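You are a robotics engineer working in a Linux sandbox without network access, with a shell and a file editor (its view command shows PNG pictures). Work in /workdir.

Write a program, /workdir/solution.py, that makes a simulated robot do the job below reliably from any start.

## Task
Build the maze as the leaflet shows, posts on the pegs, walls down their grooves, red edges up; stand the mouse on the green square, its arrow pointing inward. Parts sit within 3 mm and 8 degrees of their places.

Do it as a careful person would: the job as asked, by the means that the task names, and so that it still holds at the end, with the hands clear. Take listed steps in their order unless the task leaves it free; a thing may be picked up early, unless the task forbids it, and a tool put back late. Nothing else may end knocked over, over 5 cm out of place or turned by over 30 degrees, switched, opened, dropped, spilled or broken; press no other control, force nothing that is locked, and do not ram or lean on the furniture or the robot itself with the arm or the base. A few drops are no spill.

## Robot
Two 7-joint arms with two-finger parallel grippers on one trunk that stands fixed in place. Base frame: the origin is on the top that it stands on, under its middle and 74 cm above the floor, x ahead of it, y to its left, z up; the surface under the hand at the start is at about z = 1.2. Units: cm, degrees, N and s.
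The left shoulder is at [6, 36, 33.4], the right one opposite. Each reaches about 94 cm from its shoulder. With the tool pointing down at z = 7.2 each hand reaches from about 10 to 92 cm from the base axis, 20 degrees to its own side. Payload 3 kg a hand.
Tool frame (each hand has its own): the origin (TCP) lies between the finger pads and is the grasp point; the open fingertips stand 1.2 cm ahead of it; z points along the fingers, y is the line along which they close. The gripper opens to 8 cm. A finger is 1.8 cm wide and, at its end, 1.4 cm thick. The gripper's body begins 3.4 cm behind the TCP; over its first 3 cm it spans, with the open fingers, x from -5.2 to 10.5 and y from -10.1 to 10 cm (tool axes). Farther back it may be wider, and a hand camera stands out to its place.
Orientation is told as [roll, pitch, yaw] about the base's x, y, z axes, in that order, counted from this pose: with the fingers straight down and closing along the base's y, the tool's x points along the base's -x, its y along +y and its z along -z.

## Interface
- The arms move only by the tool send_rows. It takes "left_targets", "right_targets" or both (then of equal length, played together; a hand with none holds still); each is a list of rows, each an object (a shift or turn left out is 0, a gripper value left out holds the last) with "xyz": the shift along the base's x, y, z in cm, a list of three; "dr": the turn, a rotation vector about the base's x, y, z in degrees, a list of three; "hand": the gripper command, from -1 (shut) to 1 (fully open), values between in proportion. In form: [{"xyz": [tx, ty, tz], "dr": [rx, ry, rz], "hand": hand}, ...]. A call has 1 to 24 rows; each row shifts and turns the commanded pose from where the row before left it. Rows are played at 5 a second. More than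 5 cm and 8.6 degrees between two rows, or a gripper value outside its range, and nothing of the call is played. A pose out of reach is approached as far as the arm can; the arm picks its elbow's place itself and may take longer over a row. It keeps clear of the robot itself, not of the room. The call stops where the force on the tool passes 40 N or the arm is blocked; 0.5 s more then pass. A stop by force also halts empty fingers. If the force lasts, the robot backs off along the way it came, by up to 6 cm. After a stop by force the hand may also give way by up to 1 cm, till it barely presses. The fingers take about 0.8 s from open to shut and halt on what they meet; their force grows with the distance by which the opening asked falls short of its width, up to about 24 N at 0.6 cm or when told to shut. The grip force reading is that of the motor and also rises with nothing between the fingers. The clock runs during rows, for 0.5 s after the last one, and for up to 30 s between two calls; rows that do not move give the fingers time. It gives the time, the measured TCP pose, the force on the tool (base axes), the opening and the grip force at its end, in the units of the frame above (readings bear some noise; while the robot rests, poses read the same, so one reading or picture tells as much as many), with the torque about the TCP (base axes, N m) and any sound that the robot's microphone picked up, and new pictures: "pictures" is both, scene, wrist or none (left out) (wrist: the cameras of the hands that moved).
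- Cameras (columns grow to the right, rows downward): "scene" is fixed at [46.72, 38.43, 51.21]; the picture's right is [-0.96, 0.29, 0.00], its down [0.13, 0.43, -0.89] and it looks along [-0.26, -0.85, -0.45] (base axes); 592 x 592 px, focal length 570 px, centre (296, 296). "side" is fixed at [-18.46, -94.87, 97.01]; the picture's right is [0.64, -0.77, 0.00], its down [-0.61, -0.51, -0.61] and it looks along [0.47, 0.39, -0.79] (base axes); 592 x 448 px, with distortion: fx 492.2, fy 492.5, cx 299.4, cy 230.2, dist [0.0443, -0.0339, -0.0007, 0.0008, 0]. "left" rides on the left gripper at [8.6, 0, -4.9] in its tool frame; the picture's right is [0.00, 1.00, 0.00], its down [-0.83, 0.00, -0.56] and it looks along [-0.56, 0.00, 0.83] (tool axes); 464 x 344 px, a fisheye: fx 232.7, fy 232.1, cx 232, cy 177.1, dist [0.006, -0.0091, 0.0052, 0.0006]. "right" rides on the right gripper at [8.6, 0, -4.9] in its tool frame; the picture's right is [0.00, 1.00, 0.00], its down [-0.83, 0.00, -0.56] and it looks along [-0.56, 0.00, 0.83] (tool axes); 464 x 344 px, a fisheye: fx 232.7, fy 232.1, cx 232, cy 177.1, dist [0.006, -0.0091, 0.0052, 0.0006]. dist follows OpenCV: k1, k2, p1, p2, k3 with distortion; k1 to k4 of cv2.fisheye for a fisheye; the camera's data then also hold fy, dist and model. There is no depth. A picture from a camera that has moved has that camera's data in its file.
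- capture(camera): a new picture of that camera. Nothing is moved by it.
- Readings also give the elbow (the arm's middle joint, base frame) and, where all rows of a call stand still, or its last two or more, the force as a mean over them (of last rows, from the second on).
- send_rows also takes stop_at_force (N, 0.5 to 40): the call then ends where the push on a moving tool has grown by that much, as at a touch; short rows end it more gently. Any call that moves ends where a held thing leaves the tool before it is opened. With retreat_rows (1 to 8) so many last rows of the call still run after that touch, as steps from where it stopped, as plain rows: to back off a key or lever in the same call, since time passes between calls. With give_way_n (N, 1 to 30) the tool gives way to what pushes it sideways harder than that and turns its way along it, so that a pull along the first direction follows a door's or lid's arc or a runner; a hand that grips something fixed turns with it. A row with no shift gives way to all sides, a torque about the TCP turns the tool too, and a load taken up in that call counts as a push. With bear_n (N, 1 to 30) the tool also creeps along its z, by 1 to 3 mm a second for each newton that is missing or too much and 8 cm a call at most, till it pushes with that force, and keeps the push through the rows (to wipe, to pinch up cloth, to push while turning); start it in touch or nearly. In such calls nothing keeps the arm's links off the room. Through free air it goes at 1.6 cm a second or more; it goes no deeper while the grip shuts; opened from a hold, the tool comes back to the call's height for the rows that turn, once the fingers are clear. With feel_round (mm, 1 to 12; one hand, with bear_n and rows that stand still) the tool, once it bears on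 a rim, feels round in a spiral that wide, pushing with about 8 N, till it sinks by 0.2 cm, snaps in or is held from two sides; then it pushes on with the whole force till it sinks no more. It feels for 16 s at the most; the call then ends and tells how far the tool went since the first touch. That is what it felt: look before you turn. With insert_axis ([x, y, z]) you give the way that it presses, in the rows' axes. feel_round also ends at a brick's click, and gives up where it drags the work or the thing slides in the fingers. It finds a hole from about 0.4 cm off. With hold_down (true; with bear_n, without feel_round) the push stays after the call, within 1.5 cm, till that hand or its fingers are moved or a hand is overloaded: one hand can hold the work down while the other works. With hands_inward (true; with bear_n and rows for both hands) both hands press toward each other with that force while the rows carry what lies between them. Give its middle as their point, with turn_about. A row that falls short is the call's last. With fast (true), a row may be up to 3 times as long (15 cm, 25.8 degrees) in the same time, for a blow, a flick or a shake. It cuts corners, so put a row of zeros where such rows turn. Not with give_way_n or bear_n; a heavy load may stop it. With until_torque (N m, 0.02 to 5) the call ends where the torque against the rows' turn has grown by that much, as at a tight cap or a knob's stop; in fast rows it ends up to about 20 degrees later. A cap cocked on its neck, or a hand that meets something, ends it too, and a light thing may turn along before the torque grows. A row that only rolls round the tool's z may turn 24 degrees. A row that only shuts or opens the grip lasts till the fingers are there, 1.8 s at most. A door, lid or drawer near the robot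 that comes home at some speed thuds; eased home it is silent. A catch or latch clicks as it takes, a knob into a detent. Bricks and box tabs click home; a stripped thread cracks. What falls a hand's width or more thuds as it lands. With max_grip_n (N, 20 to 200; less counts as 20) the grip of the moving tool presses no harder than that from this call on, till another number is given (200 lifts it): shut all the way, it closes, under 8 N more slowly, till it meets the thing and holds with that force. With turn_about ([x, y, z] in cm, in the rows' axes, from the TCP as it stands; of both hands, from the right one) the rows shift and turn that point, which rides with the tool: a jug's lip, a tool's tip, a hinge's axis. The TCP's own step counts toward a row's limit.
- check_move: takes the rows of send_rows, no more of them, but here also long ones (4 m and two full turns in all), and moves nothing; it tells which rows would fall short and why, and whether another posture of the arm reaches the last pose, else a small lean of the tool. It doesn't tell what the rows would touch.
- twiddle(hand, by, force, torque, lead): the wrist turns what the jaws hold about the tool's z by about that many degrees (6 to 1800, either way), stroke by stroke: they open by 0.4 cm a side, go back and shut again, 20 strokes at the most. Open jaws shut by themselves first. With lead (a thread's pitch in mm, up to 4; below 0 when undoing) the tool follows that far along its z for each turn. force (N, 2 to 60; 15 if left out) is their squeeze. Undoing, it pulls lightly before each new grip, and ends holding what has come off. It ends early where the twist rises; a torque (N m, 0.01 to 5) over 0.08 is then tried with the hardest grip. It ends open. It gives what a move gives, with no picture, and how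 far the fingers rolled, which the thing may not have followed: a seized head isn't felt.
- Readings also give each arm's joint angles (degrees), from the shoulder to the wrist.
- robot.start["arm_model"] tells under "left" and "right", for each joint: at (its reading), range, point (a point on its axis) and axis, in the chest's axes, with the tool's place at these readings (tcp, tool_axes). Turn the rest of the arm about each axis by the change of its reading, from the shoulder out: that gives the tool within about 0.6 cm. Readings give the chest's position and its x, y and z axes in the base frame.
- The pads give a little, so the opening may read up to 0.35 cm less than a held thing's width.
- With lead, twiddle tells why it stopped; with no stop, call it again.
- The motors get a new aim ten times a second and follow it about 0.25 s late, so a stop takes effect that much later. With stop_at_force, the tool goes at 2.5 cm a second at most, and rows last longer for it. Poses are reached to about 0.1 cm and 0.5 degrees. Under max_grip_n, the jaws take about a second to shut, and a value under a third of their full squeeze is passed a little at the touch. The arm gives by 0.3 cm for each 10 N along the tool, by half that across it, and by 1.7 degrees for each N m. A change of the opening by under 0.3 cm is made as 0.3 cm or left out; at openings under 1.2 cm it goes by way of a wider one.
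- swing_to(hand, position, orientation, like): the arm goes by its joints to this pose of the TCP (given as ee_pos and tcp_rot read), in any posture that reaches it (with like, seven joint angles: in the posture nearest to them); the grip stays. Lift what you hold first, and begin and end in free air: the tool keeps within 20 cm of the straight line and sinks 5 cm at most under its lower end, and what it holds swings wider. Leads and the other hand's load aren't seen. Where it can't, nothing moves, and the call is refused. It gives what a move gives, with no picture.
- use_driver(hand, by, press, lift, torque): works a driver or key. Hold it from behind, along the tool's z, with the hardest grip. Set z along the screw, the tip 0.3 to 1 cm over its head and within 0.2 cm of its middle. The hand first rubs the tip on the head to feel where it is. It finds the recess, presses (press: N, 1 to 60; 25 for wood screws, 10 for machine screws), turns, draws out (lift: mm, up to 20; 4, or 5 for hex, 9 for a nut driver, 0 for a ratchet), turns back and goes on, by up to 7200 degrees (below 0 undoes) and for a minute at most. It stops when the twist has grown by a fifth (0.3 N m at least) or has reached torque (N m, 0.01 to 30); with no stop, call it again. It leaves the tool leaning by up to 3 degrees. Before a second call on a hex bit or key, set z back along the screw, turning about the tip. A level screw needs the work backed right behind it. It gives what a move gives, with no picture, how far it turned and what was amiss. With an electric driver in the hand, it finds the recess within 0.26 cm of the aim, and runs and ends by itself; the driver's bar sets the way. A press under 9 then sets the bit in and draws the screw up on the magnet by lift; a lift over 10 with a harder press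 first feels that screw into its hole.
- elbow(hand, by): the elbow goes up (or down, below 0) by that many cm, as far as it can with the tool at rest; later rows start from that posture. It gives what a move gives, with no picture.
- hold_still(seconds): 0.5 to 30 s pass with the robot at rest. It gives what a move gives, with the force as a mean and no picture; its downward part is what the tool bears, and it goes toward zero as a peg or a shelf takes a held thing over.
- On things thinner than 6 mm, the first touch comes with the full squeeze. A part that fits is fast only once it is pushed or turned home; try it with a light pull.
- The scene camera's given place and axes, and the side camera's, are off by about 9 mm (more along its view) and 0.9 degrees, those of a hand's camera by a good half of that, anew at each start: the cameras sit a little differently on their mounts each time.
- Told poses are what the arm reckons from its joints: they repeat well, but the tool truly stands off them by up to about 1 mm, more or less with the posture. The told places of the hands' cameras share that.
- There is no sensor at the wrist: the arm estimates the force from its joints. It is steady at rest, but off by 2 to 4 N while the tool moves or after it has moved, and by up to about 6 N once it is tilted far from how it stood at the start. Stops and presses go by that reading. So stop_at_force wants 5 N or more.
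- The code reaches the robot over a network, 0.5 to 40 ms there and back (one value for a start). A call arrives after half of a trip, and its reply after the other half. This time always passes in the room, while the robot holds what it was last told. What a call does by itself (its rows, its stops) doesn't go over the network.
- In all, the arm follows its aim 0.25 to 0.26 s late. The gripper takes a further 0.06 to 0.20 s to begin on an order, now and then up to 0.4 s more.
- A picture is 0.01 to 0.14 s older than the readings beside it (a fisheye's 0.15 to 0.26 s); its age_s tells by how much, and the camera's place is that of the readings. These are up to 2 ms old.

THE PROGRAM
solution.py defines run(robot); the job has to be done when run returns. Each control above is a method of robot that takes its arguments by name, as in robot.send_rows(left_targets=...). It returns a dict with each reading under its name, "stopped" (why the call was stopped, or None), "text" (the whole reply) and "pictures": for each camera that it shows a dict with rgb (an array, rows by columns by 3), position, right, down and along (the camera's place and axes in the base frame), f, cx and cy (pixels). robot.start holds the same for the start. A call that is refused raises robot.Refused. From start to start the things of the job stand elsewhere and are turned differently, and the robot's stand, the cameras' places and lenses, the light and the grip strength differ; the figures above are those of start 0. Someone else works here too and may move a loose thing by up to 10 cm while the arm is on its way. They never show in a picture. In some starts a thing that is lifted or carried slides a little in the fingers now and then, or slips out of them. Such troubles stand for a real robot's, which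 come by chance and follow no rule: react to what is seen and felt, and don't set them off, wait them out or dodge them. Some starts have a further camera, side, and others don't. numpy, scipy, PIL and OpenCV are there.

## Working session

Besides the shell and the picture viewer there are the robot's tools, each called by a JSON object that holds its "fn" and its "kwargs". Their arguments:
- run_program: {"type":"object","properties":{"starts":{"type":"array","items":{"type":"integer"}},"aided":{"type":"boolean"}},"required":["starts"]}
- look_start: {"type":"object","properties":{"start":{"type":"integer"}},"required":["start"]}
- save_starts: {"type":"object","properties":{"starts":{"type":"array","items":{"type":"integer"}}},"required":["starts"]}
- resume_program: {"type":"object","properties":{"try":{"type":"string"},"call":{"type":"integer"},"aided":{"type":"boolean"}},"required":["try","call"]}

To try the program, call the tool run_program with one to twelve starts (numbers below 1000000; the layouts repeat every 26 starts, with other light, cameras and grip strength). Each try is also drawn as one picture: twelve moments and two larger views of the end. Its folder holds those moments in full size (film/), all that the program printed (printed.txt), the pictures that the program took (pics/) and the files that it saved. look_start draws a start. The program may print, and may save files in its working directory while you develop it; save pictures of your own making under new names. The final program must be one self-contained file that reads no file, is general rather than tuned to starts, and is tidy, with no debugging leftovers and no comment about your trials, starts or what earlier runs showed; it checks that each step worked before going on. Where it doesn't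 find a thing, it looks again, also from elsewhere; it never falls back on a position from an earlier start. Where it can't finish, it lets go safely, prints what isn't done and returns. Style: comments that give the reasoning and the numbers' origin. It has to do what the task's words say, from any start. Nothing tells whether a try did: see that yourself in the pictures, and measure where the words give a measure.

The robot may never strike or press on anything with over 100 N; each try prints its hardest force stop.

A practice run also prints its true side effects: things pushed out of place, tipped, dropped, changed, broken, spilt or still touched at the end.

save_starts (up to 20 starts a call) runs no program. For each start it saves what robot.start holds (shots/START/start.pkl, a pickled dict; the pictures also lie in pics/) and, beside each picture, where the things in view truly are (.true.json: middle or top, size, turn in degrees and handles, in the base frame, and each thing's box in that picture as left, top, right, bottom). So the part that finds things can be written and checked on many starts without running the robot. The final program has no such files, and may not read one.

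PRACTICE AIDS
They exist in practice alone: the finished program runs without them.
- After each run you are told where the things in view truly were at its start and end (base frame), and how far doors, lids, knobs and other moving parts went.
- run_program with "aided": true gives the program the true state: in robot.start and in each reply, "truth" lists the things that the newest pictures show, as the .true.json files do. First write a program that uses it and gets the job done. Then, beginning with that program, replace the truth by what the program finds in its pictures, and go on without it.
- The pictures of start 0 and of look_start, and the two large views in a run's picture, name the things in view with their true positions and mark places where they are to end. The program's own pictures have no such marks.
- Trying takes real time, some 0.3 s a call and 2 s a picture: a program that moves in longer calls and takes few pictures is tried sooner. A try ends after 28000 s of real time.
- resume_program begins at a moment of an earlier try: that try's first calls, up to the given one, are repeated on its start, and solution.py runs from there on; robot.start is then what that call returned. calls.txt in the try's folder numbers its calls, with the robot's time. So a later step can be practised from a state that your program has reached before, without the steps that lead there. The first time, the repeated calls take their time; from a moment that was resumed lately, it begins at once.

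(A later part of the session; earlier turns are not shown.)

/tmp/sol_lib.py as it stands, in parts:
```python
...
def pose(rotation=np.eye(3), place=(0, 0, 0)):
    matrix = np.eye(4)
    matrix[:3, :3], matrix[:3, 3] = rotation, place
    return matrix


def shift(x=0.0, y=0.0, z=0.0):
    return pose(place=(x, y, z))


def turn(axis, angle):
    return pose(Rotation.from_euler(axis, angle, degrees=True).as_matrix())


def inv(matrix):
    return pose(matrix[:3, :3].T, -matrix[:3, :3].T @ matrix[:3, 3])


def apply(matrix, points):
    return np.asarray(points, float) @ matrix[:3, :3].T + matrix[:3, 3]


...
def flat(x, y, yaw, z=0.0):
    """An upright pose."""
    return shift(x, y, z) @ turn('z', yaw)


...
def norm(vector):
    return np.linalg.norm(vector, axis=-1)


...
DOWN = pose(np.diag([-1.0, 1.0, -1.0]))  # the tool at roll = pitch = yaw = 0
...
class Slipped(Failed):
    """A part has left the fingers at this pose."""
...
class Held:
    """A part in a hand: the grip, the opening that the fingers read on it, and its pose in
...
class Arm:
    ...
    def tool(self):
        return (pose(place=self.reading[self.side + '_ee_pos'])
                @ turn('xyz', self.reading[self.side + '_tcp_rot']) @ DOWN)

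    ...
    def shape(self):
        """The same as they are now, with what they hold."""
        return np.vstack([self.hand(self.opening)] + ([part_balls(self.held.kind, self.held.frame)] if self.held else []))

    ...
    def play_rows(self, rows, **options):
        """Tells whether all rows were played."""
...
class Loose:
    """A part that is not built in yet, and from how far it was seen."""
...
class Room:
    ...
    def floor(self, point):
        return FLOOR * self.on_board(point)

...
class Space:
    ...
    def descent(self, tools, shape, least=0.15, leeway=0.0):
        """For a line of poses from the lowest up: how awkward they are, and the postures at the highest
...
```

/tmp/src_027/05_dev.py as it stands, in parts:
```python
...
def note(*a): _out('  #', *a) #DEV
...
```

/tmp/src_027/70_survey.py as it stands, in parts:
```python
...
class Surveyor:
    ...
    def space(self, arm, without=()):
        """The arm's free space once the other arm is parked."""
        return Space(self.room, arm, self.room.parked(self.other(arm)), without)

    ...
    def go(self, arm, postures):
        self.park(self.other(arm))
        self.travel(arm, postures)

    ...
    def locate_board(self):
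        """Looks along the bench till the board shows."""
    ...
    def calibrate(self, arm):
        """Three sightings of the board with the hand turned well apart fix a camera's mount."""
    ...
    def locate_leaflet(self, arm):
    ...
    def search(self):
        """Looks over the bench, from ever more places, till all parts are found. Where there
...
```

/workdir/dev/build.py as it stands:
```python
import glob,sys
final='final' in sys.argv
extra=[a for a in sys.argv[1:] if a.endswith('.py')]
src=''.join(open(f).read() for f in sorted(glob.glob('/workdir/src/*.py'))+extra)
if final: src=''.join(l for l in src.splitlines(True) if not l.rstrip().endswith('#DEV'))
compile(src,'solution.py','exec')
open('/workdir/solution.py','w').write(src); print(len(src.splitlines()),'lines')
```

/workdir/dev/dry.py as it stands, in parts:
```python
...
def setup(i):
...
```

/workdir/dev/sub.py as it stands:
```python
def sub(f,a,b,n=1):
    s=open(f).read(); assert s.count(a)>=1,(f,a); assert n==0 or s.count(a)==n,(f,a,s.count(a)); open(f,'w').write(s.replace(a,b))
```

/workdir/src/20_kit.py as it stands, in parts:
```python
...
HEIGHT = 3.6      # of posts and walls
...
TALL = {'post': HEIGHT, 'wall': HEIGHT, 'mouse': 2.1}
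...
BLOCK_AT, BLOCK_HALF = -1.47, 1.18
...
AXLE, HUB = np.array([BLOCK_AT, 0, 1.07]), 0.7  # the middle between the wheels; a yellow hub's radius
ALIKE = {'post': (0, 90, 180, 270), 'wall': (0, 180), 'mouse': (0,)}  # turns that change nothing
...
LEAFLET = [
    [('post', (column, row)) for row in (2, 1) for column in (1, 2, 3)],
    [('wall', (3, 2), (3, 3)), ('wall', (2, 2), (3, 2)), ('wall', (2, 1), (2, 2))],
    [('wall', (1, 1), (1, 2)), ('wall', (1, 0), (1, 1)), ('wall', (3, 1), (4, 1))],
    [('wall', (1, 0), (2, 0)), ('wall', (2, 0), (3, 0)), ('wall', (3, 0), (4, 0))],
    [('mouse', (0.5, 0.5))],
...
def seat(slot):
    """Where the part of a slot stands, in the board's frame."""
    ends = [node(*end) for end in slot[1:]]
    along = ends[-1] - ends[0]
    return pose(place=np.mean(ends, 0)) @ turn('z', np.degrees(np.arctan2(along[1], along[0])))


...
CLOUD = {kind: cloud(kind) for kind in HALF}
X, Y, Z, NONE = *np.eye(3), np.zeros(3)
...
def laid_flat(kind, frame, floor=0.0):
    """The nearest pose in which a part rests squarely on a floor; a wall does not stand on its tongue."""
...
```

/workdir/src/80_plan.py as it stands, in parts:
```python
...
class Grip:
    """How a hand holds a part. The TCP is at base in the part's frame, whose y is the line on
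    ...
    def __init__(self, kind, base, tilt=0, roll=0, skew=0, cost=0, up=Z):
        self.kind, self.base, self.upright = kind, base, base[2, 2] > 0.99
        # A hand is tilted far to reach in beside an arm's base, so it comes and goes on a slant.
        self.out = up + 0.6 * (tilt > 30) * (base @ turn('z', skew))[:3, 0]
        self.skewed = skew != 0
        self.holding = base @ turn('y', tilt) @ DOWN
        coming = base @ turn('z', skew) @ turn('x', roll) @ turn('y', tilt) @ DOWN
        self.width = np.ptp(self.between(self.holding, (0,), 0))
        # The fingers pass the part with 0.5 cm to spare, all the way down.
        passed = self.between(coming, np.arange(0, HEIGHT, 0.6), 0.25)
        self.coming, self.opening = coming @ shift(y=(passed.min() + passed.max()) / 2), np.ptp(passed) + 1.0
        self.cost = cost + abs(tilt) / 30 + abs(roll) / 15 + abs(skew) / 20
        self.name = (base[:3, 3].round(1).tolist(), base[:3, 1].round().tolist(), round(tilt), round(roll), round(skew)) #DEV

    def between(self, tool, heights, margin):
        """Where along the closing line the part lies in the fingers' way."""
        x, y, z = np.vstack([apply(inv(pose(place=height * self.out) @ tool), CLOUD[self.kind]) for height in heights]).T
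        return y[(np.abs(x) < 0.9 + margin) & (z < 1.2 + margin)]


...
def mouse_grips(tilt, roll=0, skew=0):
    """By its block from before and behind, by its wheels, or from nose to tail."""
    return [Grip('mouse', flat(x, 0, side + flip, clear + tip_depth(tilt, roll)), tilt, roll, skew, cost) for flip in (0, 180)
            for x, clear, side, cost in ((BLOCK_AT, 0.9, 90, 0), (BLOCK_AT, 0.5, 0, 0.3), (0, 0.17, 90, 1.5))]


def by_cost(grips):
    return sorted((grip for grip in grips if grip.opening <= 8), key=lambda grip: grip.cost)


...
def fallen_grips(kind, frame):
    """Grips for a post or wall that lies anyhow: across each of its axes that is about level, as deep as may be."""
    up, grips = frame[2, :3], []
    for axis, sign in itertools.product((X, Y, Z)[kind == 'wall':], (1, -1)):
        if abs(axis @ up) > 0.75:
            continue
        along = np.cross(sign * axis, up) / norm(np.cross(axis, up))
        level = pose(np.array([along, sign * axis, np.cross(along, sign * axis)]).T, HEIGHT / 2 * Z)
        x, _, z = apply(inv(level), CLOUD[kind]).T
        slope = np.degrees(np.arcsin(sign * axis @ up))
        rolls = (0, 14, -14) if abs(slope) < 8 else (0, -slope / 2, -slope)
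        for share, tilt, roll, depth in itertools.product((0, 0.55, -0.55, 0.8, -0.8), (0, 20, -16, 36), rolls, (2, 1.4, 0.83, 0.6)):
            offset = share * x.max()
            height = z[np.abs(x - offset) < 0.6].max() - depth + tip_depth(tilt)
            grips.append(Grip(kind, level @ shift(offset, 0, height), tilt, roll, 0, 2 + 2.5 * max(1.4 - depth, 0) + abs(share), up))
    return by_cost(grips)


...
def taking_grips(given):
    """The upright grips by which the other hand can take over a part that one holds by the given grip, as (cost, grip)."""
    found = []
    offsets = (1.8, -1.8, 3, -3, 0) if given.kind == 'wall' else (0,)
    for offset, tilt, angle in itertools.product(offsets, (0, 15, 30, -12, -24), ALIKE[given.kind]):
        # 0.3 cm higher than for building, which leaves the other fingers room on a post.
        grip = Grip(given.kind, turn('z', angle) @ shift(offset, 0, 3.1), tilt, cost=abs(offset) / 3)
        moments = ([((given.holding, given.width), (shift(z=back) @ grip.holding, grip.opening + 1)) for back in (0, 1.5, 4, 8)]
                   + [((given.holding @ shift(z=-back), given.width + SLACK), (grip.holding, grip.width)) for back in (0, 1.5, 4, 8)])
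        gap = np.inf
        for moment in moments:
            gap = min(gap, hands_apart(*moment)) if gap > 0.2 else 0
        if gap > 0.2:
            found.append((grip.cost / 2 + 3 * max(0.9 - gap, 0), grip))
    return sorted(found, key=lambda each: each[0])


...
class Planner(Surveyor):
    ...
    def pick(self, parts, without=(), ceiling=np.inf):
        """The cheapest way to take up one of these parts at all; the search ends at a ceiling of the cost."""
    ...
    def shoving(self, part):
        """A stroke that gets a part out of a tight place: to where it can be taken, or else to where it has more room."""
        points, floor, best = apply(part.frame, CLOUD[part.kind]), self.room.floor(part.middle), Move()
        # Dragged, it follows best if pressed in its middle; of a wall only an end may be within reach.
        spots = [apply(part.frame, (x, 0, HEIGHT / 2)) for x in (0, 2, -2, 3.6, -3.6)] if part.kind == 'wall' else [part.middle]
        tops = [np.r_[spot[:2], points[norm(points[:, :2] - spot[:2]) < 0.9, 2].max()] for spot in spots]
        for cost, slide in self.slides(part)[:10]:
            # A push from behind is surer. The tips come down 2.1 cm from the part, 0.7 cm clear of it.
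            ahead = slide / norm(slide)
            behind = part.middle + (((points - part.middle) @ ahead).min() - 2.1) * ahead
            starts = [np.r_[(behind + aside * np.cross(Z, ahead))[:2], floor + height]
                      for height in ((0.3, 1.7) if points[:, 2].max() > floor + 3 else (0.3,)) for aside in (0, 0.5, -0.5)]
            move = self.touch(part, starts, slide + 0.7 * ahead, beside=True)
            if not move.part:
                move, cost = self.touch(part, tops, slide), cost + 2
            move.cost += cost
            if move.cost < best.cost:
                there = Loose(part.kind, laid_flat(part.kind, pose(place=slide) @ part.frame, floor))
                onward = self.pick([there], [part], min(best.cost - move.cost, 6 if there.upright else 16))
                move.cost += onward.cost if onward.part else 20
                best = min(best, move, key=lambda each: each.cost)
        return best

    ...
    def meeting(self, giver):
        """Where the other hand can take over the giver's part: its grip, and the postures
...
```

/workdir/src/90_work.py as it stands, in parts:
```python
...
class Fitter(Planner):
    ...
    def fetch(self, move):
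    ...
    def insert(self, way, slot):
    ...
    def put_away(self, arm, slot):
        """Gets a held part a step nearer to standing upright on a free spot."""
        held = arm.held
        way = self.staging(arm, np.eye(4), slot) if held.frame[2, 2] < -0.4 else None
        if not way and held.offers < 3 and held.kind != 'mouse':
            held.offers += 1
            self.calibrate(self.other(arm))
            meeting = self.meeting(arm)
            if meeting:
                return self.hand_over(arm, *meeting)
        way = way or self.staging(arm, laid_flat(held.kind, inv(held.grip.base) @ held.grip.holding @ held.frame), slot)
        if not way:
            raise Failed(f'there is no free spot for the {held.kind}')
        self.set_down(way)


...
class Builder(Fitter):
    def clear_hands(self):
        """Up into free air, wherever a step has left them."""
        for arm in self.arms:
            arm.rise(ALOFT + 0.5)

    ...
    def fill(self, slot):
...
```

View /tmp/a.png

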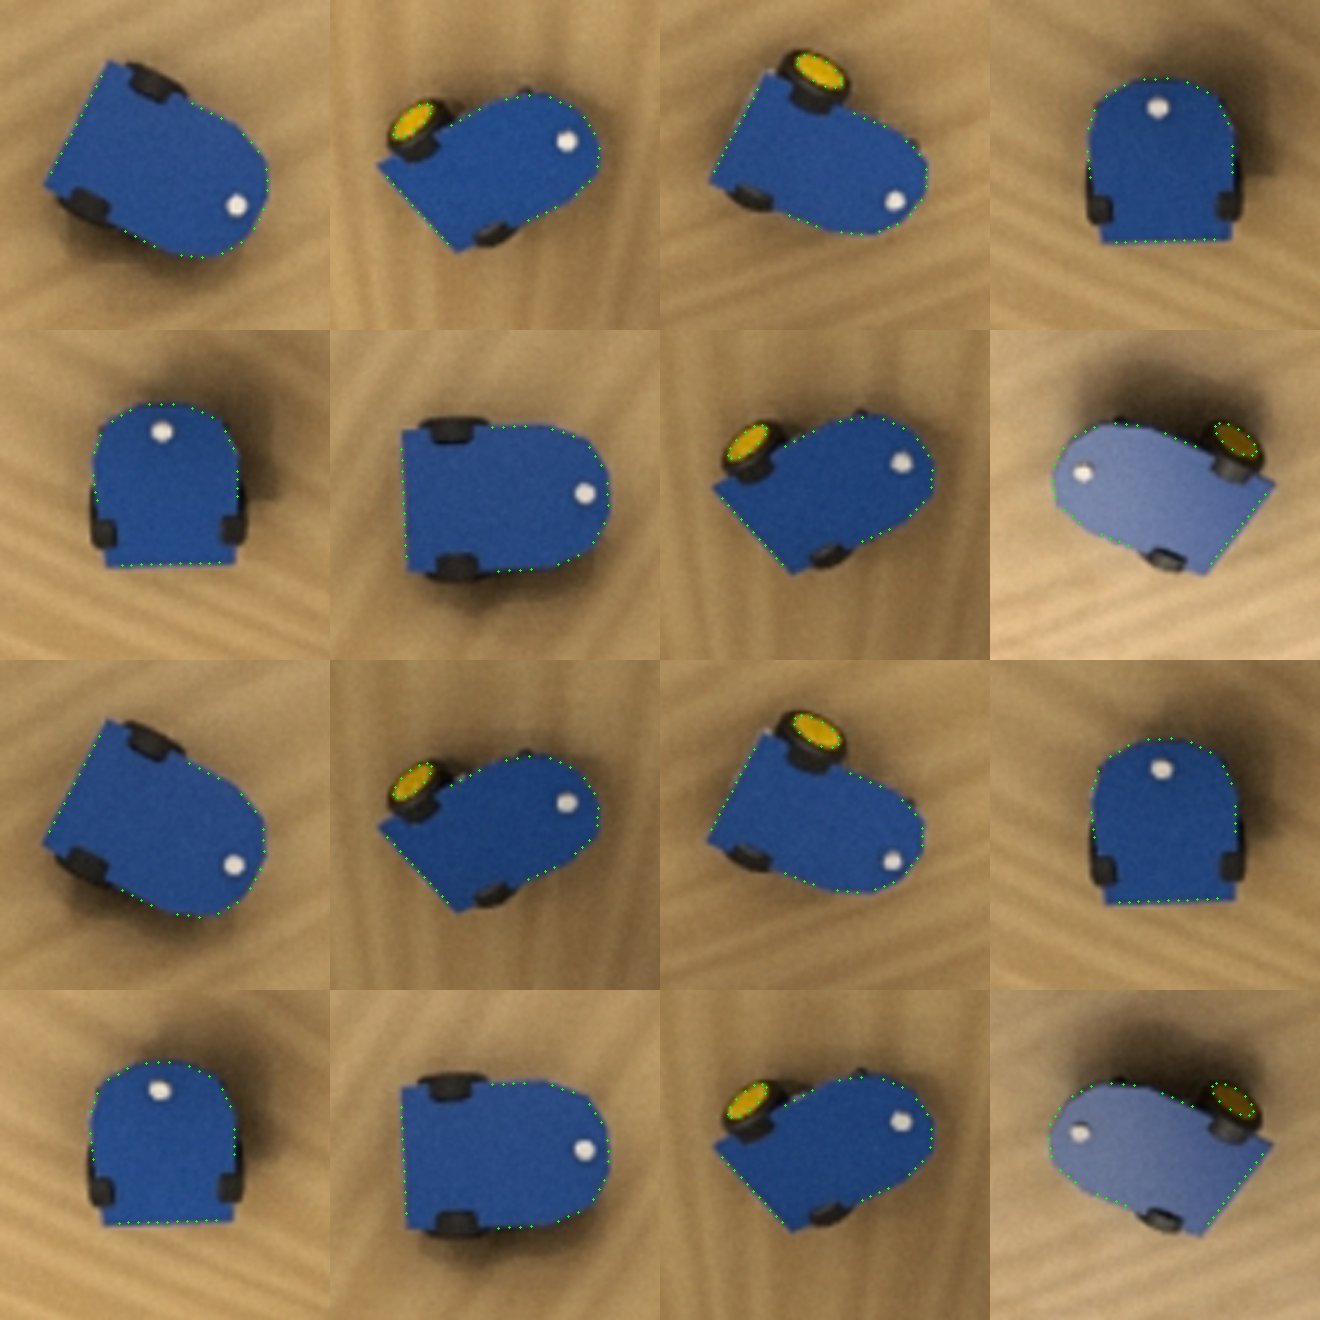

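```bash
cd /workdir && export OMP_NUM_THREADS=1 && python - <<'E'
import sys; sys.path.insert(0,'dev')
from sub import sub
f='src/80_plan.py'
sub(f,'''    """Grips for a post or wall that lies anyhow: across each of its axes that is about level, as deep as may be."""
    up, grips = frame[2, :3], []
    for axis, sign in itertools.product((X, Y, Z)[kind == 'wall':], (1, -1)):
        if abs(axis @ up) > 0.75:
            continue
        along = np.cross(sign * axis, up) / norm(np.cross(axis, up))
        level = pose(np.array([along, sign * axis, np.cross(along, sign * axis)]).T, HEIGHT / 2 * Z)
        x, _, z = apply(inv(level), CLOUD[kind]).T
''','''    """Grips for a part that lies anyhow: across each of its axes that is about level, as deep as may be."""
    up, grips, points = frame[2, :3], [], CLOUD[kind]
    if kind == 'mouse':
        # By its wheels, either way; its tapered nose gives a hold only from above or below.
        wheels = points[np.abs(points[:, 0] - BLOCK_AT) < BLOCK_HALF]
        lines, shares = [(Y, AXLE, wheels), (Z, AXLE, wheels)] + [(X, NONE, points)] * int(abs(up[2]) > 0.85), (0,)
    else:
        lines, shares = [(axis, HEIGHT / 2 * Z, points) for axis in (X, Y, Z)[kind == 'wall':]], (0, 0.55, -0.55, 0.8, -0.8)
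    for (axis, middle, body), sign in itertools.product(lines, (1, -1)):
        if abs(axis @ up) > 0.75:
            continue
        along = np.cross(sign * axis, up) / norm(np.cross(axis, up))
        level = pose(np.array([along, sign * axis, np.cross(along, sign * axis)]).T, middle)
        x, _, z = apply(inv(level), body).T
''')
sub(f,"itertools.product((0, 0.55, -0.55, 0.8, -0.8), (0, 20, -16, 36), rolls,","itertools.product(shares, (0, 20, -16, 36), rolls,")
sub(f,'''    found = []
    offsets = (1.8, -1.8, 3, -3, 0) if given.kind == 'wall' else (0,)
    for offset, tilt, angle in itertools.product(offsets, (0, 15, 30, -12, -24), ALIKE[given.kind]):
        # 0.3 cm higher than for building, which leaves the other fingers room on a post.
        grip = Grip(given.kind, turn('z', angle) @ shift(offset, 0, 3.1), tilt, cost=abs(offset) / 3)
        moments''','''    found, kind, tilts = [], given.kind, (0, 15, 30, -12, -24)
    # 0.3 cm higher than for building, which leaves the other fingers room on a post.
    grips = ([grip for tilt in tilts for grip in mouse_grips(tilt)] if kind == 'mouse' else
             [Grip(kind, turn('z', angle) @ shift(offset, 0, 3.1), tilt, cost=abs(offset) / 3) for tilt in tilts
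              for offset in ((1.8, -1.8, 3, -3, 0) if kind == 'wall' else (0,)) for angle in ALIKE[kind]])
    for grip in grips:
        moments''')
sub(f,'''        spots = [apply(part.frame, (x, 0, HEIGHT / 2)) for x in (0, 2, -2, 3.6, -3.6)] if part.kind == 'wall' else [part.middle]
''','''        spots = apply(part.frame, [(x, 0, TALL[part.kind] / 2) for x in {'post': (0,), 'wall': (0, 2, -2, 3.6, -3.6), 'mouse': (BLOCK_AT,)}[part.kind]])
''')
sub('src/90_work.py',"if not way and held.offers < 3 and held.kind != 'mouse':","if not way and held.offers < 3:")
E
cat > /tmp/t5.py <<'E'
import sys; sys.path.insert(0,'dev')
from dry import *
P=setup(16); room=P.room
room.loose=[]; room.built=[s for st in LEAFLET[:4] for s in st]
for name,r in (('back',turn('x',180)),('side',turn('x',90)),('tail',turn('y',-90)),('lean',turn('y',-40))):
  for at in ((37.8,43.8,30),(26.8,15.8,0),(26.8,15.8,90),(36.4,6,45)):
    m=Loose('mouse',laid_flat('mouse',flat(*at)@r,room.floor(np.r_[at[:2],0])) if name!='lean' else flat(*at,2+room.floor(np.r_[at[:2],0]))@r); room.loose=[m]
    t=time.time(); c=P.pick([m])
    if not c.part: print(name,at,'none',round(time.time()-t,1)); continue
    tg=taking_grips(c.grip); arm=c.fetch.arm; arm.held=Held(c.grip,c.grip.width); mt=P.meeting(arm); arm.held=None
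    print(name,at,arm.side,c.grip.name,round(c.grip.width,2),round(c.cost,1),[(round(a,1),g.name) for a,g in tg[:1]],mt is not None,round(time.time()-t,1))
E
python /tmp/t5.py 2>&1 | grep -v "^meeting cost [0-9]"; cat /tmp/dry1.txt | tail -n +14
```

```text
back (37.8, 43.8, 30) left ([0.0, 0.0, 0.2], [1.0, 0.0, 0.0], 0, 0, 0) 5.7 3.1 [(0.1, ([-1.5, 0.0, 1.7], [0.0, 1.0, 0.0], 0, 0, 0))] True 7.4
back (26.8, 15.8, 0) right ([0.0, 0.0, 0.2], [-1.0, 0.0, 0.0], 0, 0, 0) 5.7 2.4 [(0.1, ([-1.5, 0.0, 1.7], [0.0, 1.0, 0.0], 0, 0, 0))] True 4.2
back (26.8, 15.8, 90) right ([-1.5, 0.0, 0.2], [0.0, -1.0, 0.0], 0, 0, 0) 4.6 2.3 [(0.0, ([-1.5, 0.0, 2.1], [-1.0, 0.0, 0.0], 0, 0, 0))] True 4.3
back (36.4, 6, 45) right ([0.0, 0.0, -0.4], [1.0, 0.0, 0.0], 0, 0, 0) 5.7 4.4 [(0.1, ([-1.5, 0.0, 1.7], [0.0, 1.0, 0.0], 0, 0, 0))] True 4.5
side (37.8, 43.8, 30) left ([-1.5, 2.3, 1.1], [0.0, 0.0, -1.0], 20, 0, 0) 2.1 4.7 [(np.float64(1.5), ([0.0, 0.0, 1.6], [-1.0, 0.0, 0.0], -24, 0, 0))] True 9.7
side (26.8, 15.8, 0) right ([-1.5, 2.3, 1.1], [0.0, 0.0, -1.0], -16, 0, 0) 2.1 4.4 [(np.float64(1.3), ([0.0, 0.0, 1.6], [-1.0, 0.0, 0.0], -24, 0, 0))] True 7.7
side (26.8, 15.8, 90) right ([-1.5, 2.3, 1.1], [0.0, 0.0, -1.0], -16, 0, 0) 2.1 4.1 [(np.float64(1.3), ([0.0, 0.0, 1.6], [-1.0, 0.0, 0.0], -24, 0, 0))] True 9.1
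side (36.4, 6, 45) right ([-1.5, 2.9, 1.1], [0.0, 0.0, 1.0], 0, 0, 0) 2.1 4.8 [(np.float64(0.3), ([-1.5, 0.0, 2.3], [-1.0, 0.0, 0.0], -12, 0, 0))] True 7.6
tail (37.8, 43.8, 30) left ([-0.0, 0.0, 1.1], [0.0, 0.0, -1.0], 0, 0, 0) 2.1 5.4 [(np.float64(0.8), ([-1.5, 0.0, 2.0], [0.0, 1.0, 0.0], -24, 0, 0))] True 8.1
tail (26.8, 15.8, 0) right ([-0.0, 0.0, 1.1], [0.0, 0.0, 1.0], 0, 0, 0) 2.1 4.5 [(np.float64(0.8), ([-1.5, 0.0, 2.0], [0.0, 1.0, 0.0], -24, 0, 0))] True 3.5
tail (26.8, 15.8, 90) right ([-0.0, 0.0, 1.1], [0.0, 0.0, 1.0], 0, 0, 0) 2.1 4.8 [(np.float64(0.8), ([-1.5, 0.0, 2.0], [0.0, 1.0, 0.0], -24, 0, 0))] True 4.8
tail (36.4, 6, 45) right ([-0.0, -0.0, 1.1], [0.0, 0.0, 1.0], 0, 0, 0) 2.1 4.5 [(np.float64(0.8), ([-1.5, 0.0, 2.0], [0.0, 1.0, 0.0], -24, 0, 0))] True 2.8
meeting cost inf
lean (37.8, 43.8, 30) left ([-0.6, 0.0, 2.1], [0.0, -1.0, 0.0], -16, 0, 0) 4.6 9.2 [] False 5.9
lean (26.8, 15.8, 0) none 0.2
meeting cost inf
lean (26.8, 15.8, 90) right ([-0.7, 0.0, 2.0], [0.0, 1.0, 0.0], 0, 0, 0) 4.6 8.3 [] False 7.6
meeting cost inf
lean (36.4, 6, 45) right ([-0.1, 0.0, 2.8], [0.0, -1.0, 0.0], -16, 14, 0) 4.6 12.2 [] False 0.5
11 ('post', (2, 2)) right post [ 16.9 -30.7] ([1.1, 0.0, 3.0], [0.0, 1.0, 0.0], 60, 0, 0) 3.3 relay [ 32. -39.]
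11 ('wall', (2, 0), (3, 0)) left wall [16.6 28.5] ([4.4, 0.0, 2.9], [0.0, 1.0, 0.0], 48, 0, 0) 4.9 relay [44. 45.]
11 carries 18 cpu 47
14 ('post', (3, 2)) right post [ 11.  -25.2] ([0.0, 0.0, 3.0], [0.0, 1.0, 0.0], 60, 0, -31) 5.3 relay [ 40. -79.]
14 ('wall', (1, 0), (2, 0)) right wall [11.1  4.1] ([3.9, 0.0, 3.0], [0.0, 1.0, 0.0], 60, 0, 0) 7.6 direct short 2.0
14 ('mouse', (0.5, 0.5)) right mouse [ 15.8 -59.7] ([-1.5, 0.0, 2.2], [-1.0, 0.0, 0.0], -10, 0, 0) 4.0 direct short 0.0
14 carries 17 cpu 33
16 ('post', (2, 2)) left post [12.3 -3.7] ([0.0, 0.0, 2.9], [0.0, 1.0, 0.0], 48, 0, -10) 2.7 relay [32. 33.]
16 ('wall', (1, 0), (2, 0)) left wall [ 6.5 15.3] ([3.9, 0.0, 3.0], [0.0, 1.0, 0.0], 60, 0, 0) 6.7 direct short 2.0
```

```bash
cd /workdir && export OMP_NUM_THREADS=1 && python - <<'E'
import sys; sys.path.insert(0,'dev')
from sub import sub
f='src/80_plan.py'
sub(f,'''        lines, shares = [(Y, AXLE, wheels), (Z, AXLE, wheels)] + [(X, NONE, points)] * int(abs(up[2]) > 0.85), (0,)
    else:
        lines, shares = [(axis, HEIGHT / 2 * Z, points) for axis in (X, Y, Z)[kind == 'wall':]], (0, 0.55, -0.55, 0.8, -0.8)
    for (axis, middle, body), sign in''','''        lines, shares = [(Y, AXLE, wheels, 2), (Z, AXLE, wheels, 2)] + [(X, NONE, points, 3)] * int(abs(up[2]) > 0.85), (0,)
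    else:
        lines, shares = [(axis, HEIGHT / 2 * Z, points, 2) for axis in (X, Y, Z)[kind == 'wall':]], (0, 0.55, -0.55, 0.8, -0.8)
    for (axis, middle, body, cost), sign in''')
sub(f,"0, 2 + 2.5 * max(1.4 - depth, 0)","0, cost + 2.5 * max(1.4 - depth, 0)")
E
cat > dev/x12.py <<'E'


_DROPS=[0,0]; _insert=Fitter.insert
def _dropping(self, way, slot):
    if _DROPS[0] >= _DROPS[1]:
        return _insert(self, way, slot)
    _DROPS[0]+=1; arm=way.arm
    dice=np.random.default_rng(int(abs(self.room.board[1,3])*1000)+_DROPS[0])
    for _ in range(200):
        p=apply(self.room.board,(dice.uniform(-14,6),dice.uniform(-10,32),dice.uniform(11,15)))
        t=pose(place=p)@turn('z',dice.uniform(-180,180))@turn('y',dice.uniform(0,70))@turn('x',dice.uniform(-35,35))@DOWN
        cost,postures=self.space(arm).descent([t],arm.shape(),1.0)
        if cost<2.5: break
    self.go(arm,postures)
    held,arm.held=arm.held,None
    note('DEV DROP',held.kind,arm.tool[:3,3].round(1))
    arm.play_rows([{'hand':1.0}]*3)
    raise Slipped(held.kind,arm.tool@held.frame)
Fitter.insert=_dropping
def _build(self):
    self.clear_hands()
    arm = self.locate_board()
    self.room.built = [s for step in LEAFLET[:4] for s in step]
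    self.calibrate(arm)
    self.locate_leaflet(arm)
    self.hints.append(self.room.board[:3,3]+(0,25,0))
    self.search()
    slot=LEAFLET[4][0]
    for k in range(8):
        note('ROUND',k)
        self.fill(slot)
        if k<7:
            self.room.built.remove(slot)
            part=Loose('mouse',self.room.board@seat(slot)@turn('z',0)); part.presses=5
            part.frame=self.room.board@seat(slot)
            self.room.loose.append(part)
            _DROPS[1]+=1
Builder.build = _build
E
python dev/build.py dev/x12.py; for s in 94 78 100 81; do tail -n 8 runs/027_start$s/calls.txt | cut -c1-150 | head -3; done; grep -n " 88[0-3]\.[0-9]" runs/027_start94/calls.txt | cut -c1-150; grep -n "def seat" -A6 src/20_kit.py
```

```text
2298 lines
933 1452.2 s swing_to
934 1453.8 s swing_to
935 1455.4 s swing_to
513 703.6 s send_rows
514 705.0 s send_rows
515 706.0 s hold_still
515 742.1 s send_rows
516 743.4 s send_rows
517 744.9 s send_rows
471 638.0 s send_rows
472 639.5 s send_rows
473 640.9 s send_rows
589:589 881.1 s swing_to
590:590 883.2 s swing_to
48:def seat(slot):
49-    """Where the part of a slot stands, in the board's frame."""
50-    ends = [node(*end) for end in slot[1:]]
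51-    along = ends[-1] - ends[0]
52-    return pose(place=np.mean(ends, 0)) @ turn('z', np.degrees(np.arctan2(along[1], along[0])))
53-
54-
```

{"fn": "resume_program", "kwargs": {"try": "027_start94", "call": 590}}

```text
start 94: the program crashed; ended at 1384 s after 358 calls; force stops 1, the hardest at 40 N; side effects: mz mouse is still touched; picture: runs/031_start94/film.png
truly, at the start (base frame, cm): maze post middle [12.3, -3.7, 1.8], turned -129.0 degrees; maze post middle [38.9, 41.8, 1.8], turned 137.0 degrees; maze post middle [56.1, -25.2, 1.8], turned -89.0 degrees; maze post middle [39.1, 25.6, 1.8], turned 106.0 degrees; maze post middle [51.6, -45.5, 1.8], turned 178.0 degrees; maze post middle [24.2, 28.1, 1.8], turned -168.0 degrees; maze wall middle [47.4, 42.9, 1.8], turned 131.0 degrees; maze wall middle [20.6, -19.8, 1.8], turned -173.0 degrees; maze wall middle [14.1, 18.9, 1.8], turned -97.0 degrees; maze wall middle [26.0, -43.9, 1.8], turned 65.0 degrees; maze wall middle [16.8, 35.0, 1.8], turned -98.0 degrees; maze wall middle [21.5, -29.4, 1.8], turned -50.0 degrees; maze wall middle [46.2, 23.8, 1.8], turned 158.0 degrees; maze wall middle [40.7, -28.4, 1.8], turned -68.0 degrees; maze wall middle [6.5, 15.3, 1.8], turned 12.0 degrees; robot mouse middle [34.2, -28.7, 1.1], turned 8.0 degrees
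truly, at the end (base frame, cm): maze post middle [41.2, 1.4, 3.0], turned 180.0 degrees; maze post middle [41.2, 11.0, 3.0], turned 0.0 degrees; maze post middle [41.2, -8.2, 3.0], turned 90.0 degrees; maze post middle [31.6, 11.0, 3.0], turned 90.0 degrees; maze post middle [31.6, -8.2, 3.0], turned 0.0 degrees; maze post middle [31.6, 1.4, 3.0], turned -91.0 degrees; maze wall middle [41.2, -3.5, 3.0], turned 90.0 degrees; maze wall middle [31.6, -13.0, 3.0], turned -90.0 degrees; maze wall middle [46.0, -8.2, 3.0], turned -180.0 degrees; maze wall middle [36.5, 11.0, 3.0], turned 1.0 degrees; maze wall middle [22.0, -2.3, 5.0], turned 88.0 degrees; maze wall middle [22.0, -13.0, 3.0], turned 90.0 degrees; maze wall middle [26.9, 11.0, 3.0], turned 0.0 degrees; maze wall middle [36.5, 1.3, 3.0], turned -180.0 degrees; maze wall middle [22.0, 6.1, 3.0], turned -90.0 degrees; robot mouse middle [61.9, 39.0, 9.1], turned -90.0 degrees
Traceback (most recent call last):
  File "solution.py", line 2256, in run
    builder.build()
    ~~~~~~~~~~~~~^^
  File "solution.py", line 2291, in _build
    self.fill(slot)
    ~~~~~~~~~^^^^^^
  File "solution.py", line 2215, in fill
    self.step(slot)
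    ~~~~~~~~~^^^^^^
  File "solution.py", line 2195, in step
    move = next((move for move in self.moves(slot) if move.part), None)
  File "solution.py", line 2195, in <genexpr>
    move = next((move for move in self.moves(slot) if move.part), None)
                                  ~~~~~~~~~~^^^^^^
  File "solution.py", line 1830, in moves
    yield self.pick(strays)
          ~~~~~~~~~^^^^^^^^
  File "solution.py", line 1742, in pick
    grips = rough_grips(part.kind) if part.upright else fallen_grips(part.kind, part.frame)
                                                        ~~~~~~~~~~~~^^^^^^^^^^^^^^^^^^^^^^^
  File "solution.py", line 1653, in fallen_grips
    grips.append(Grip(kind, level @ shift(offset, 0, height), tilt, roll, 0, cost + 2.5 * max(1.4 - depth, 0) + abs(share), up))
                 ~~~~^^^^^^^^^^^^^^^^^^^^^^^^^^^^^^^^^^^^^^^^^^^^^^^^^^^^^^^^^^^^^^^^^^^^^^^^^^^^^^^^^^^^^^^^^^^^^^^^^^^^^^^^^^
  File "solution.py", line 1577, in __init__
    self.width = np.ptp(self.between(self.holding, (0,), 0))
                 ~~~~~~^^^^^^^^^^^^^^^^^^^^^^^^^^^^^^^^^^^^^
ValueError: zero-size array to reduction operation maximum which has no identity
```

```bash
cd /workdir && grep -v "rows\|swing(\|view v\|sight board\|adjust\|  seen\|# held" runs/031_start94/log.txt | cut -c1-190 | head -90; grep STOP runs/031_start94/log.txt | cut -c1-260 | grep -v "changed by as" | head
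```

```text
  # board share 0.7365591397849462 [36.84  1.37 -0.33 -0.32 -0.18  0.24]
  0.     0.   ] [ 0.   0.  -0.  -0.1 -0.  -0. ]
  # board share 0.7840909090909091 [36.41  1.76  0.08  0.2  -0.14  0.18]
  0.     0.   ] [-0.1  0.  -0.2  0.9 -0.5 -0.2]
  # board share 0.847036328871893 [ 3.645e+01  1.410e+00 -3.000e-02 -5.000e-02 -3.000e-02  9.000e-02]
  0.     0.   ] [-0.1  0.  -0.5 -0.3 -0.3  0.4]
  0.     0.   ] [ 0.4  0.3 -0.3  0.2  0.5 -0.2]
  # leaflet [17.66  0.22  0.    0.   -0.   -0.12] 1.0
  0.     0.   ] [-0.  -0.1 -0.   0.  -0.2 -0.1]
  # fallen post [22.32 -1.25  2.  ] [ 0. -1. -0.] area 3.2 shares [0.17, 0.16, 0.16, 0.2]
  # fallen post [22.06 -1.88  6.26] [-0.15  0.81  0.57] area 3.2 shares [0.19, 0.15, 0.18, 0.16]
  0.     0.   ] [ 0.2 -0.2  0.2  0.7 -0.6 -0.9]
  # board share 0.8495575221238938 [ 3.64e+01  7.70e-01 -5.00e-01  1.00e-02 -2.00e-02 -6.00e-02]
 -0.017 -0.037] [-0.  -0.1 -0.1  0.1 -0.  -0. ]
 -0.078  0.147] [ 0.2  0.2 -1.1 -0.  -0.2  2.5]
  # board share 0.8099173553719008 [36.44  1.32 -0.    0.05 -0.05 -0.22]
 -0.067  0.041] [-0.5 -1.  -0.   0.3 -0.3 -0.9]
 -0.057 -0.046] [-0.3 -1.   0.   0.2 -0.2  0.3]
 -0.058 -0.038] [-0.6  1.2  1.2 -0.4  0.4  0.6]
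 -0.059 -0.035] [-0.7  0.5 -0.2  0.3 -0.3 -0.3]
 -0.058 -0.064] [-0.6  0.1  0.2  0.  -0.3 -0.5]
 -0.059 -0.058] [-1.3 -0.6 -0.1 -0.4 -0.2  0.5]
  # new wall [19.   0.5 -0. ] 110
 -0.059 -0.058] [-0.   0.1 -0.1  1.   0.5  0.3]
  # gone wall [19.   0.5  1.8]
  # fallen post [22.09 -1.39  0.8 ] [-0.  1.  0.] area 2.9 shares [0.09, 0.15, 0.09, 0.14]
  # ROUND 0
  # NO PLAN []
  # new wall [18.4 -0.6  0. ] 117
 -0.053 -0.085] [ 1.9 -0.4 -0.   0.2 -0.  -0.4]
 -0.054 -0.09 ] [-0.3  0.2  0.2  0.   0.  -0.2]
  # fallen mouse [34.86 10.49  4.05] [-1. -0. -0.] area 1.0 shares [0.06, 0.11, 0.07, 0.08, 0.01, 0.09, 0.03, 0.09]
 -0.054 -0.093] [ 0.2 -1.  -0.3 -0.1 -0.   0.3]
  # gone wall [18.4 -0.6  1.8]
 -0.054 -0.09 ] [-0.3  1.1  1.2 -0.1  0.5  0.4]
 -0.054 -0.089] [ 0.3  0.3 -0.7  0.2 -0.1 -0. ]
 -0.054 -0.091] [-0.4 -0.3  0.1  0.1 -0.1 -0.2]
 -0.054 -0.09 ] [-0.5 -0.  -1.  -0.2 -0.7  0.1]
  # new wall [19.1  0.5  0. ] 109
 -0.054 -0.089] [-0.1  1.  -0.4  1.7  0.6  0.1]
  # gone wall [19.1  0.5  1.8]
  # fallen wall [22.12 -1.74  1.8 ] [ 0.  0. -1.] area 2.9 shares [0.22, 0.24, 0.15, 0.13]
  # fallen wall [22.48 -2.05  5.29] [ 0.56 -0.18  0.81] area 2.9 shares [0.5, 0.23, 0.29, 0.2]
```

View /workdir/runs/031_start94/film.png

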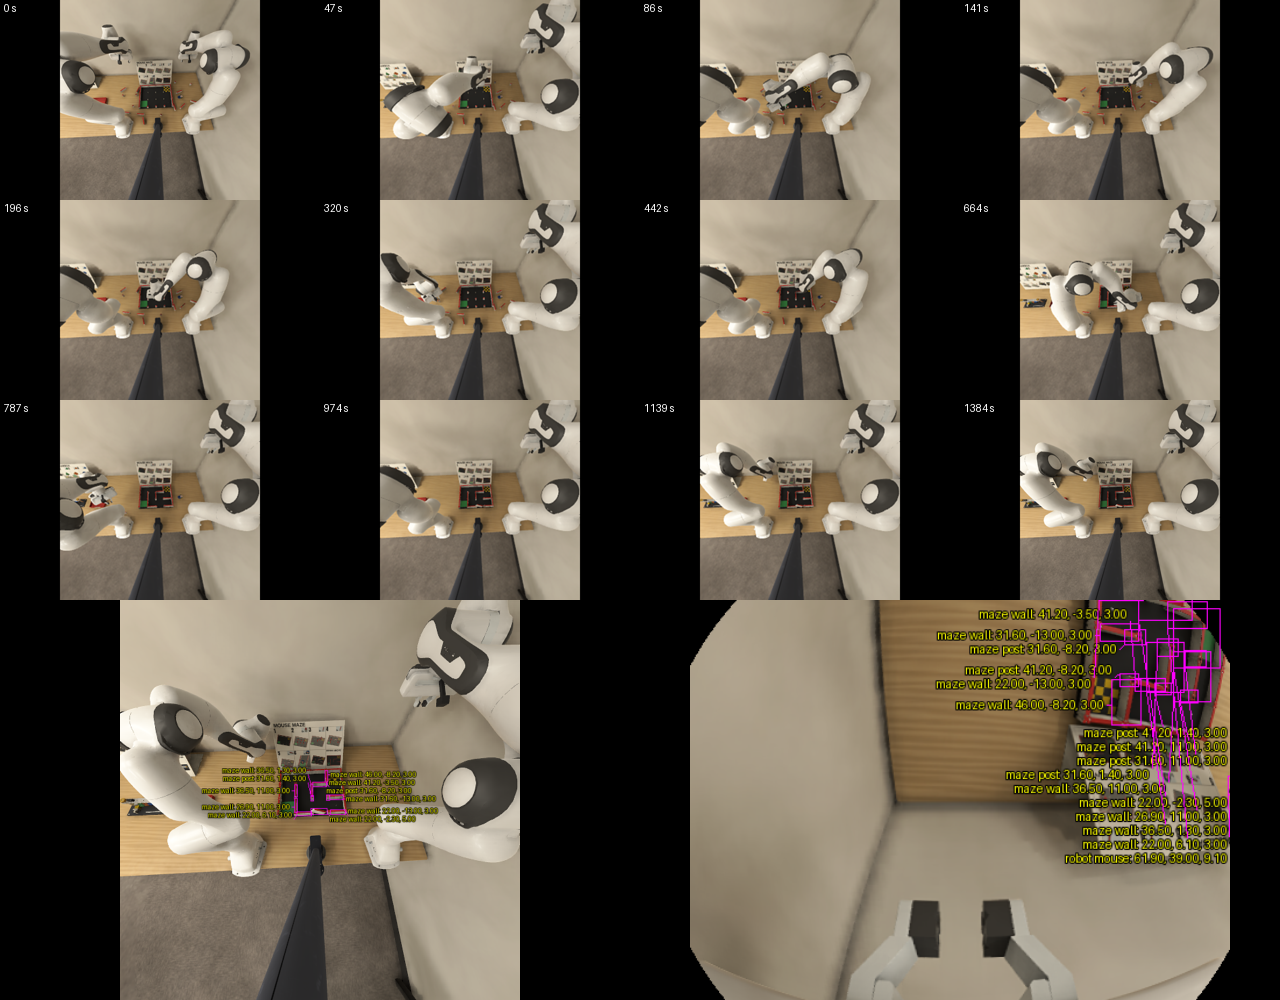

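```bash
cd /workdir && export OMP_NUM_THREADS=1 && python - <<'E'
import sys; sys.path.insert(0,'dev')
from sub import sub
f='src/80_plan.py'
sub(f,'''        self.width = np.ptp(self.between(self.holding, (0,), 0))
''','''        low, high = self.between(self.holding, (0,), 0)
        self.width = high - low
''')
sub(f,'''        passed = self.between(coming, np.arange(0, HEIGHT, 0.6), 0.25)
        self.coming, self.opening = coming @ shift(y=(passed.min() + passed.max()) / 2), np.ptp(passed) + 1.0
''','''        low, high = self.between(coming, np.arange(0, HEIGHT, 0.6), 0.25)
        self.coming, self.opening = coming @ shift(y=(low + high) / 2), high - low + 1.0
''')
sub(f,'''        """Where along the closing line the part lies in the fingers' way."""''','''        """From where to where along the closing line the part lies in the fingers' way; backward if nowhere."""''')
sub(f,'''        return y[(np.abs(x) < 0.9 + margin) & (z < 1.2 + margin)]''','''        met = y[(np.abs(x) < 0.9 + margin) & (z < 1.2 + margin)]
        return met.min(initial=8), met.max(initial=-8)''')
sub(f,"for grip in grips if grip.opening <= 8)","for grip in grips if grip.width > 0.5 and grip.opening <= 8)")
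E
python dev/build.py dev/x12.py; grep -c SLIPPED runs/027_start*/log.txt; tail -n 1 runs/027_start81/calls.txt; cat /tmp/dry1.txt | tail -n +22
```

```text
2300 lines
runs/027_start100/log.txt:0
runs/027_start102/log.txt:1
runs/027_start78/log.txt:0
runs/027_start79/log.txt:0
runs/027_start81/log.txt:0
runs/027_start83/log.txt:2
runs/027_start85/log.txt:0
runs/027_start86/log.txt:0
runs/027_start94/log.txt:3
runs/027_start96/log.txt:0
runs/027_start97/log.txt:0
runs/027_start99/log.txt:0
478 648.3 s swing_to
16 ('wall', (1, 0), (2, 0)) left wall [ 6.5 15.3] ([3.9, 0.0, 3.0], [0.0, 1.0, 0.0], 60, 0, 0) 6.7 direct short 2.0
16 ('wall', (2, 0), (3, 0)) DRAG left wall [16.8 35. ] [1.1 7.9 0. ] [ 17.8  38.8   5.  -11.5  59.2  19.9] 6.5
16 carries 18 cpu 100
17 ('post', (1, 2)) right post [11.9 -3.4] ([0.0, 0.0, 2.9], [0.0, 1.0, 0.0], 48, 0, 1) 2.4 relay [32. 21.]
17 ('wall', (3, 0), (4, 0)) right wall [8.9 9.7] ([3.9, 0.0, 3.0], [0.0, 1.0, 0.0], 60, 0, 0) 7.0 direct short 2.0
17 ('wall', (2, 0), (3, 0)) right wall [15.9 27.1] ([-1.8, 0.0, 2.8], [0.0, 1.0, 0.0], -22, 0, -5) 2.9 relay [40. 25.]
17 ('wall', (1, 0), (2, 0)) left wall [31.7  3.1] ([3.9, 0.0, 2.8], [0.0, 1.0, 0.0], 24, 0, 12) 3.5 relay [44. 25.]
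17 ('mouse', (0.5, 0.5)) right mouse [ 19.1 -60.2] ([-1.5, 0.0, 2.4], [-1.0, 0.0, 0.0], 24, 0, 0) 1.6 direct short 0.0
17 carries 19 cpu 67
19 ('wall', (2, 0), (3, 0)) right wall [4.  6.9] ([3.9, 0.0, 3.0], [0.0, 1.0, 0.0], 60, 0, 0) 7.2 direct short 2.0
19 ('wall', (3, 0), (4, 0)) right wall [51.3 -1.1] ([3.0, 0.0, 2.8], [0.0, 1.0, 0.0], 36, 0, 0) 5.8 direct short 1.4
19 ('wall', (1, 0), (2, 0)) DRAG left wall [ 18.8 -31.9] [-0.7 12.   0. ] [ 19.5 -30.    5.1  -1.2  40.    3.4] 12.8
19 ('wall', (1, 0), (2, 0)) left wall [ 18.1 -19.9] ([0.0, 0.0, 2.8], [0.0, 1.0, 0.0], 0, 0, -3) 0.9 relay [40. 15.]
19 ('mouse', (0.5, 0.5)) right mouse [ 12.5 -59.1] ([-1.5, 0.0, 2.3], [-1.0, 0.0, 0.0], 12, 0, 0) 3.0 direct short 0.0
19 carries 18 cpu 108
23 ('post', (2, 2)) left post [10.3 -4.7] ([0.0, 0.0, 3.0], [0.0, 1.0, 0.0], 60, 0, -5) 2.5 relay [44. 45.]
23 ('wall', (2, 0), (3, 0)) right wall [ 8.4 21. ] ([-1.8, 0.0, 2.8], [0.0, 1.0, 0.0], -22, 0, 36) 4.2 relay [ 44. -43.]
23 ('mouse', (0.5, 0.5)) right mouse [ 11.4 -18.6] ([-1.5, 0.0, 2.2], [1.0, -0.0, 0.0], -10, 0, 0) 3.5 direct short 0.0
23 carries 18 cpu 44
9 ('wall', (2, 0), (3, 0)) left wall [64.4 28.3] ([-1.8, 0.0, 2.8], [0.0, 1.0, 0.0], 0, 25, -6) 3.8 relay [44. 45.]
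9 ('mouse', (0.5, 0.5)) left mouse [ 12.3 -18.3] ([-1.5, 0.0, 2.2], [-1.0, 0.0, 0.0], -10, 0, 0) 1.9 direct short 0.0
9 carries 17 cpu 37
0 ('wall', (2, 0), (3, 0)) right wall [  6.1 -19. ] ([3.0, 0.0, 2.8], [0.0, 1.0, 0.0], 24, 0, 0) 6.5 direct short 0.8
0 ('wall', (3, 0), (4, 0)) left wall [ 17.5 -24.5] ([0.0, 0.0, 2.8], [0.0, 1.0, 0.0], -22, 0, 37) 3.7 relay [40. -5.]
0 ('mouse', (0.5, 0.5)) right mouse [  7.3 -73.3] ([0.0, 0.0, 1.5], [-1.0, 0.0, 0.0], -10, 0, 0) 5.9 direct short 0.0
0 carries 17 cpu 42
18 ('wall', (3, 0), (4, 0)) right wall [  4.9 -20.5] ([3.6, 0.0, 2.9], [0.0, 1.0, 0.0], 48, 0, 0) 5.5 direct short 2.0
18 ('mouse', (0.5, 0.5)) right mouse [ 26.2 -76.9] ([0.0, 0.0, 1.5], [-1.0, 0.0, 0.0], -10, 0, 0) 5.8 direct short 0.0
18 carries 16 cpu 28
10 ('mouse', (0.5, 0.5)) right mouse [ 33.  -82.5] ([0.0, 0.0, 1.5], [1.0, -0.0, 0.0], -10, 0, 0) 5.7 direct short 0.0
10 carries 16 cpu 28
21 ('mouse', (0.5, 0.5)) right mouse [  7.9 -73.1] ([0.0, 0.0, 1.5], [1.0, -0.0, 0.0], 12, 0, 0) 5.9 direct short 0.0
21 carries 16 cpu 31
```

{"fn": "resume_program", "kwargs": {"try": "027_start81", "call": 478}}

```text
start 81: the program ran to its end; ended at 1612 s after 733 calls; force stops 0; side effects: none; picture: runs/032_start81/film.png
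truly, at the start (base frame, cm): maze post middle [41.2, -63.4, 1.8], turned -50.0 degrees; maze post middle [24.4, -12.2, 1.8], turned -148.0 degrees; maze post middle [39.3, -68.0, 1.8], turned 151.0 degrees; maze post middle [15.4, -2.8, 1.8], turned 150.0 degrees; maze post middle [18.8, -60.3, 1.8], turned -123.0 degrees; maze post middle [35.0, 5.9, 1.8], turned -99.0 degrees; maze wall middle [64.6, -8.7, 1.8], turned 9.0 degrees; maze wall middle [39.0, -77.2, 1.8], turned -3.0 degrees; maze wall middle [49.6, 2.2, 1.8], turned 49.0 degrees; maze wall middle [13.1, -73.1, 1.8], turned 48.0 degrees; maze wall middle [57.9, -17.7, 1.8], turned 27.0 degrees; maze wall middle [53.0, -72.4, 1.8], turned -102.0 degrees; maze wall middle [17.2, -20.8, 1.8], turned -122.0 degrees; maze wall middle [32.3, -86.3, 1.8], turned 27.0 degrees; maze wall middle [25.3, 0.9, 1.8], turned 28.0 degrees; robot mouse middle [21.3, -66.8, 1.1], turned -81.0 degrees
truly, at the end (base frame, cm): maze post middle [31.6, -48.2, 3.0], turned 0.0 degrees; maze post middle [41.2, -38.6, 3.0], turned 177.0 degrees; maze post middle [31.6, -29.0, 3.0], turned 175.0 degrees; maze post middle [41.2, -29.0, 3.0], turned -90.0 degrees; maze post middle [41.2, -48.2, 3.0], turned 1.0 degrees; maze post middle [31.6, -38.6, 3.0], turned -180.0 degrees; maze wall middle [41.1, -43.3, 3.0], turned -90.0 degrees; maze wall middle [46.1, -48.2, 3.0], turned 0.0 degrees; maze wall middle [36.4, -38.6, 3.0], turned 0.0 degrees; maze wall middle [36.4, -29.0, 3.0], turned 180.0 degrees; maze wall middle [22.0, -53.0, 3.0], turned -90.0 degrees; maze wall middle [26.8, -29.0, 3.0], turned 1.0 degrees; maze wall middle [22.0, -43.4, 3.0], turned 90.0 degrees; maze wall middle [22.0, -33.8, 3.0],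 turned 90.0 degrees; maze wall middle [31.6, -53.0, 3.0], turned -90.0 degrees; robot mouse middle [26.9, -24.1, 2.3], turned -90.0 degrees
```

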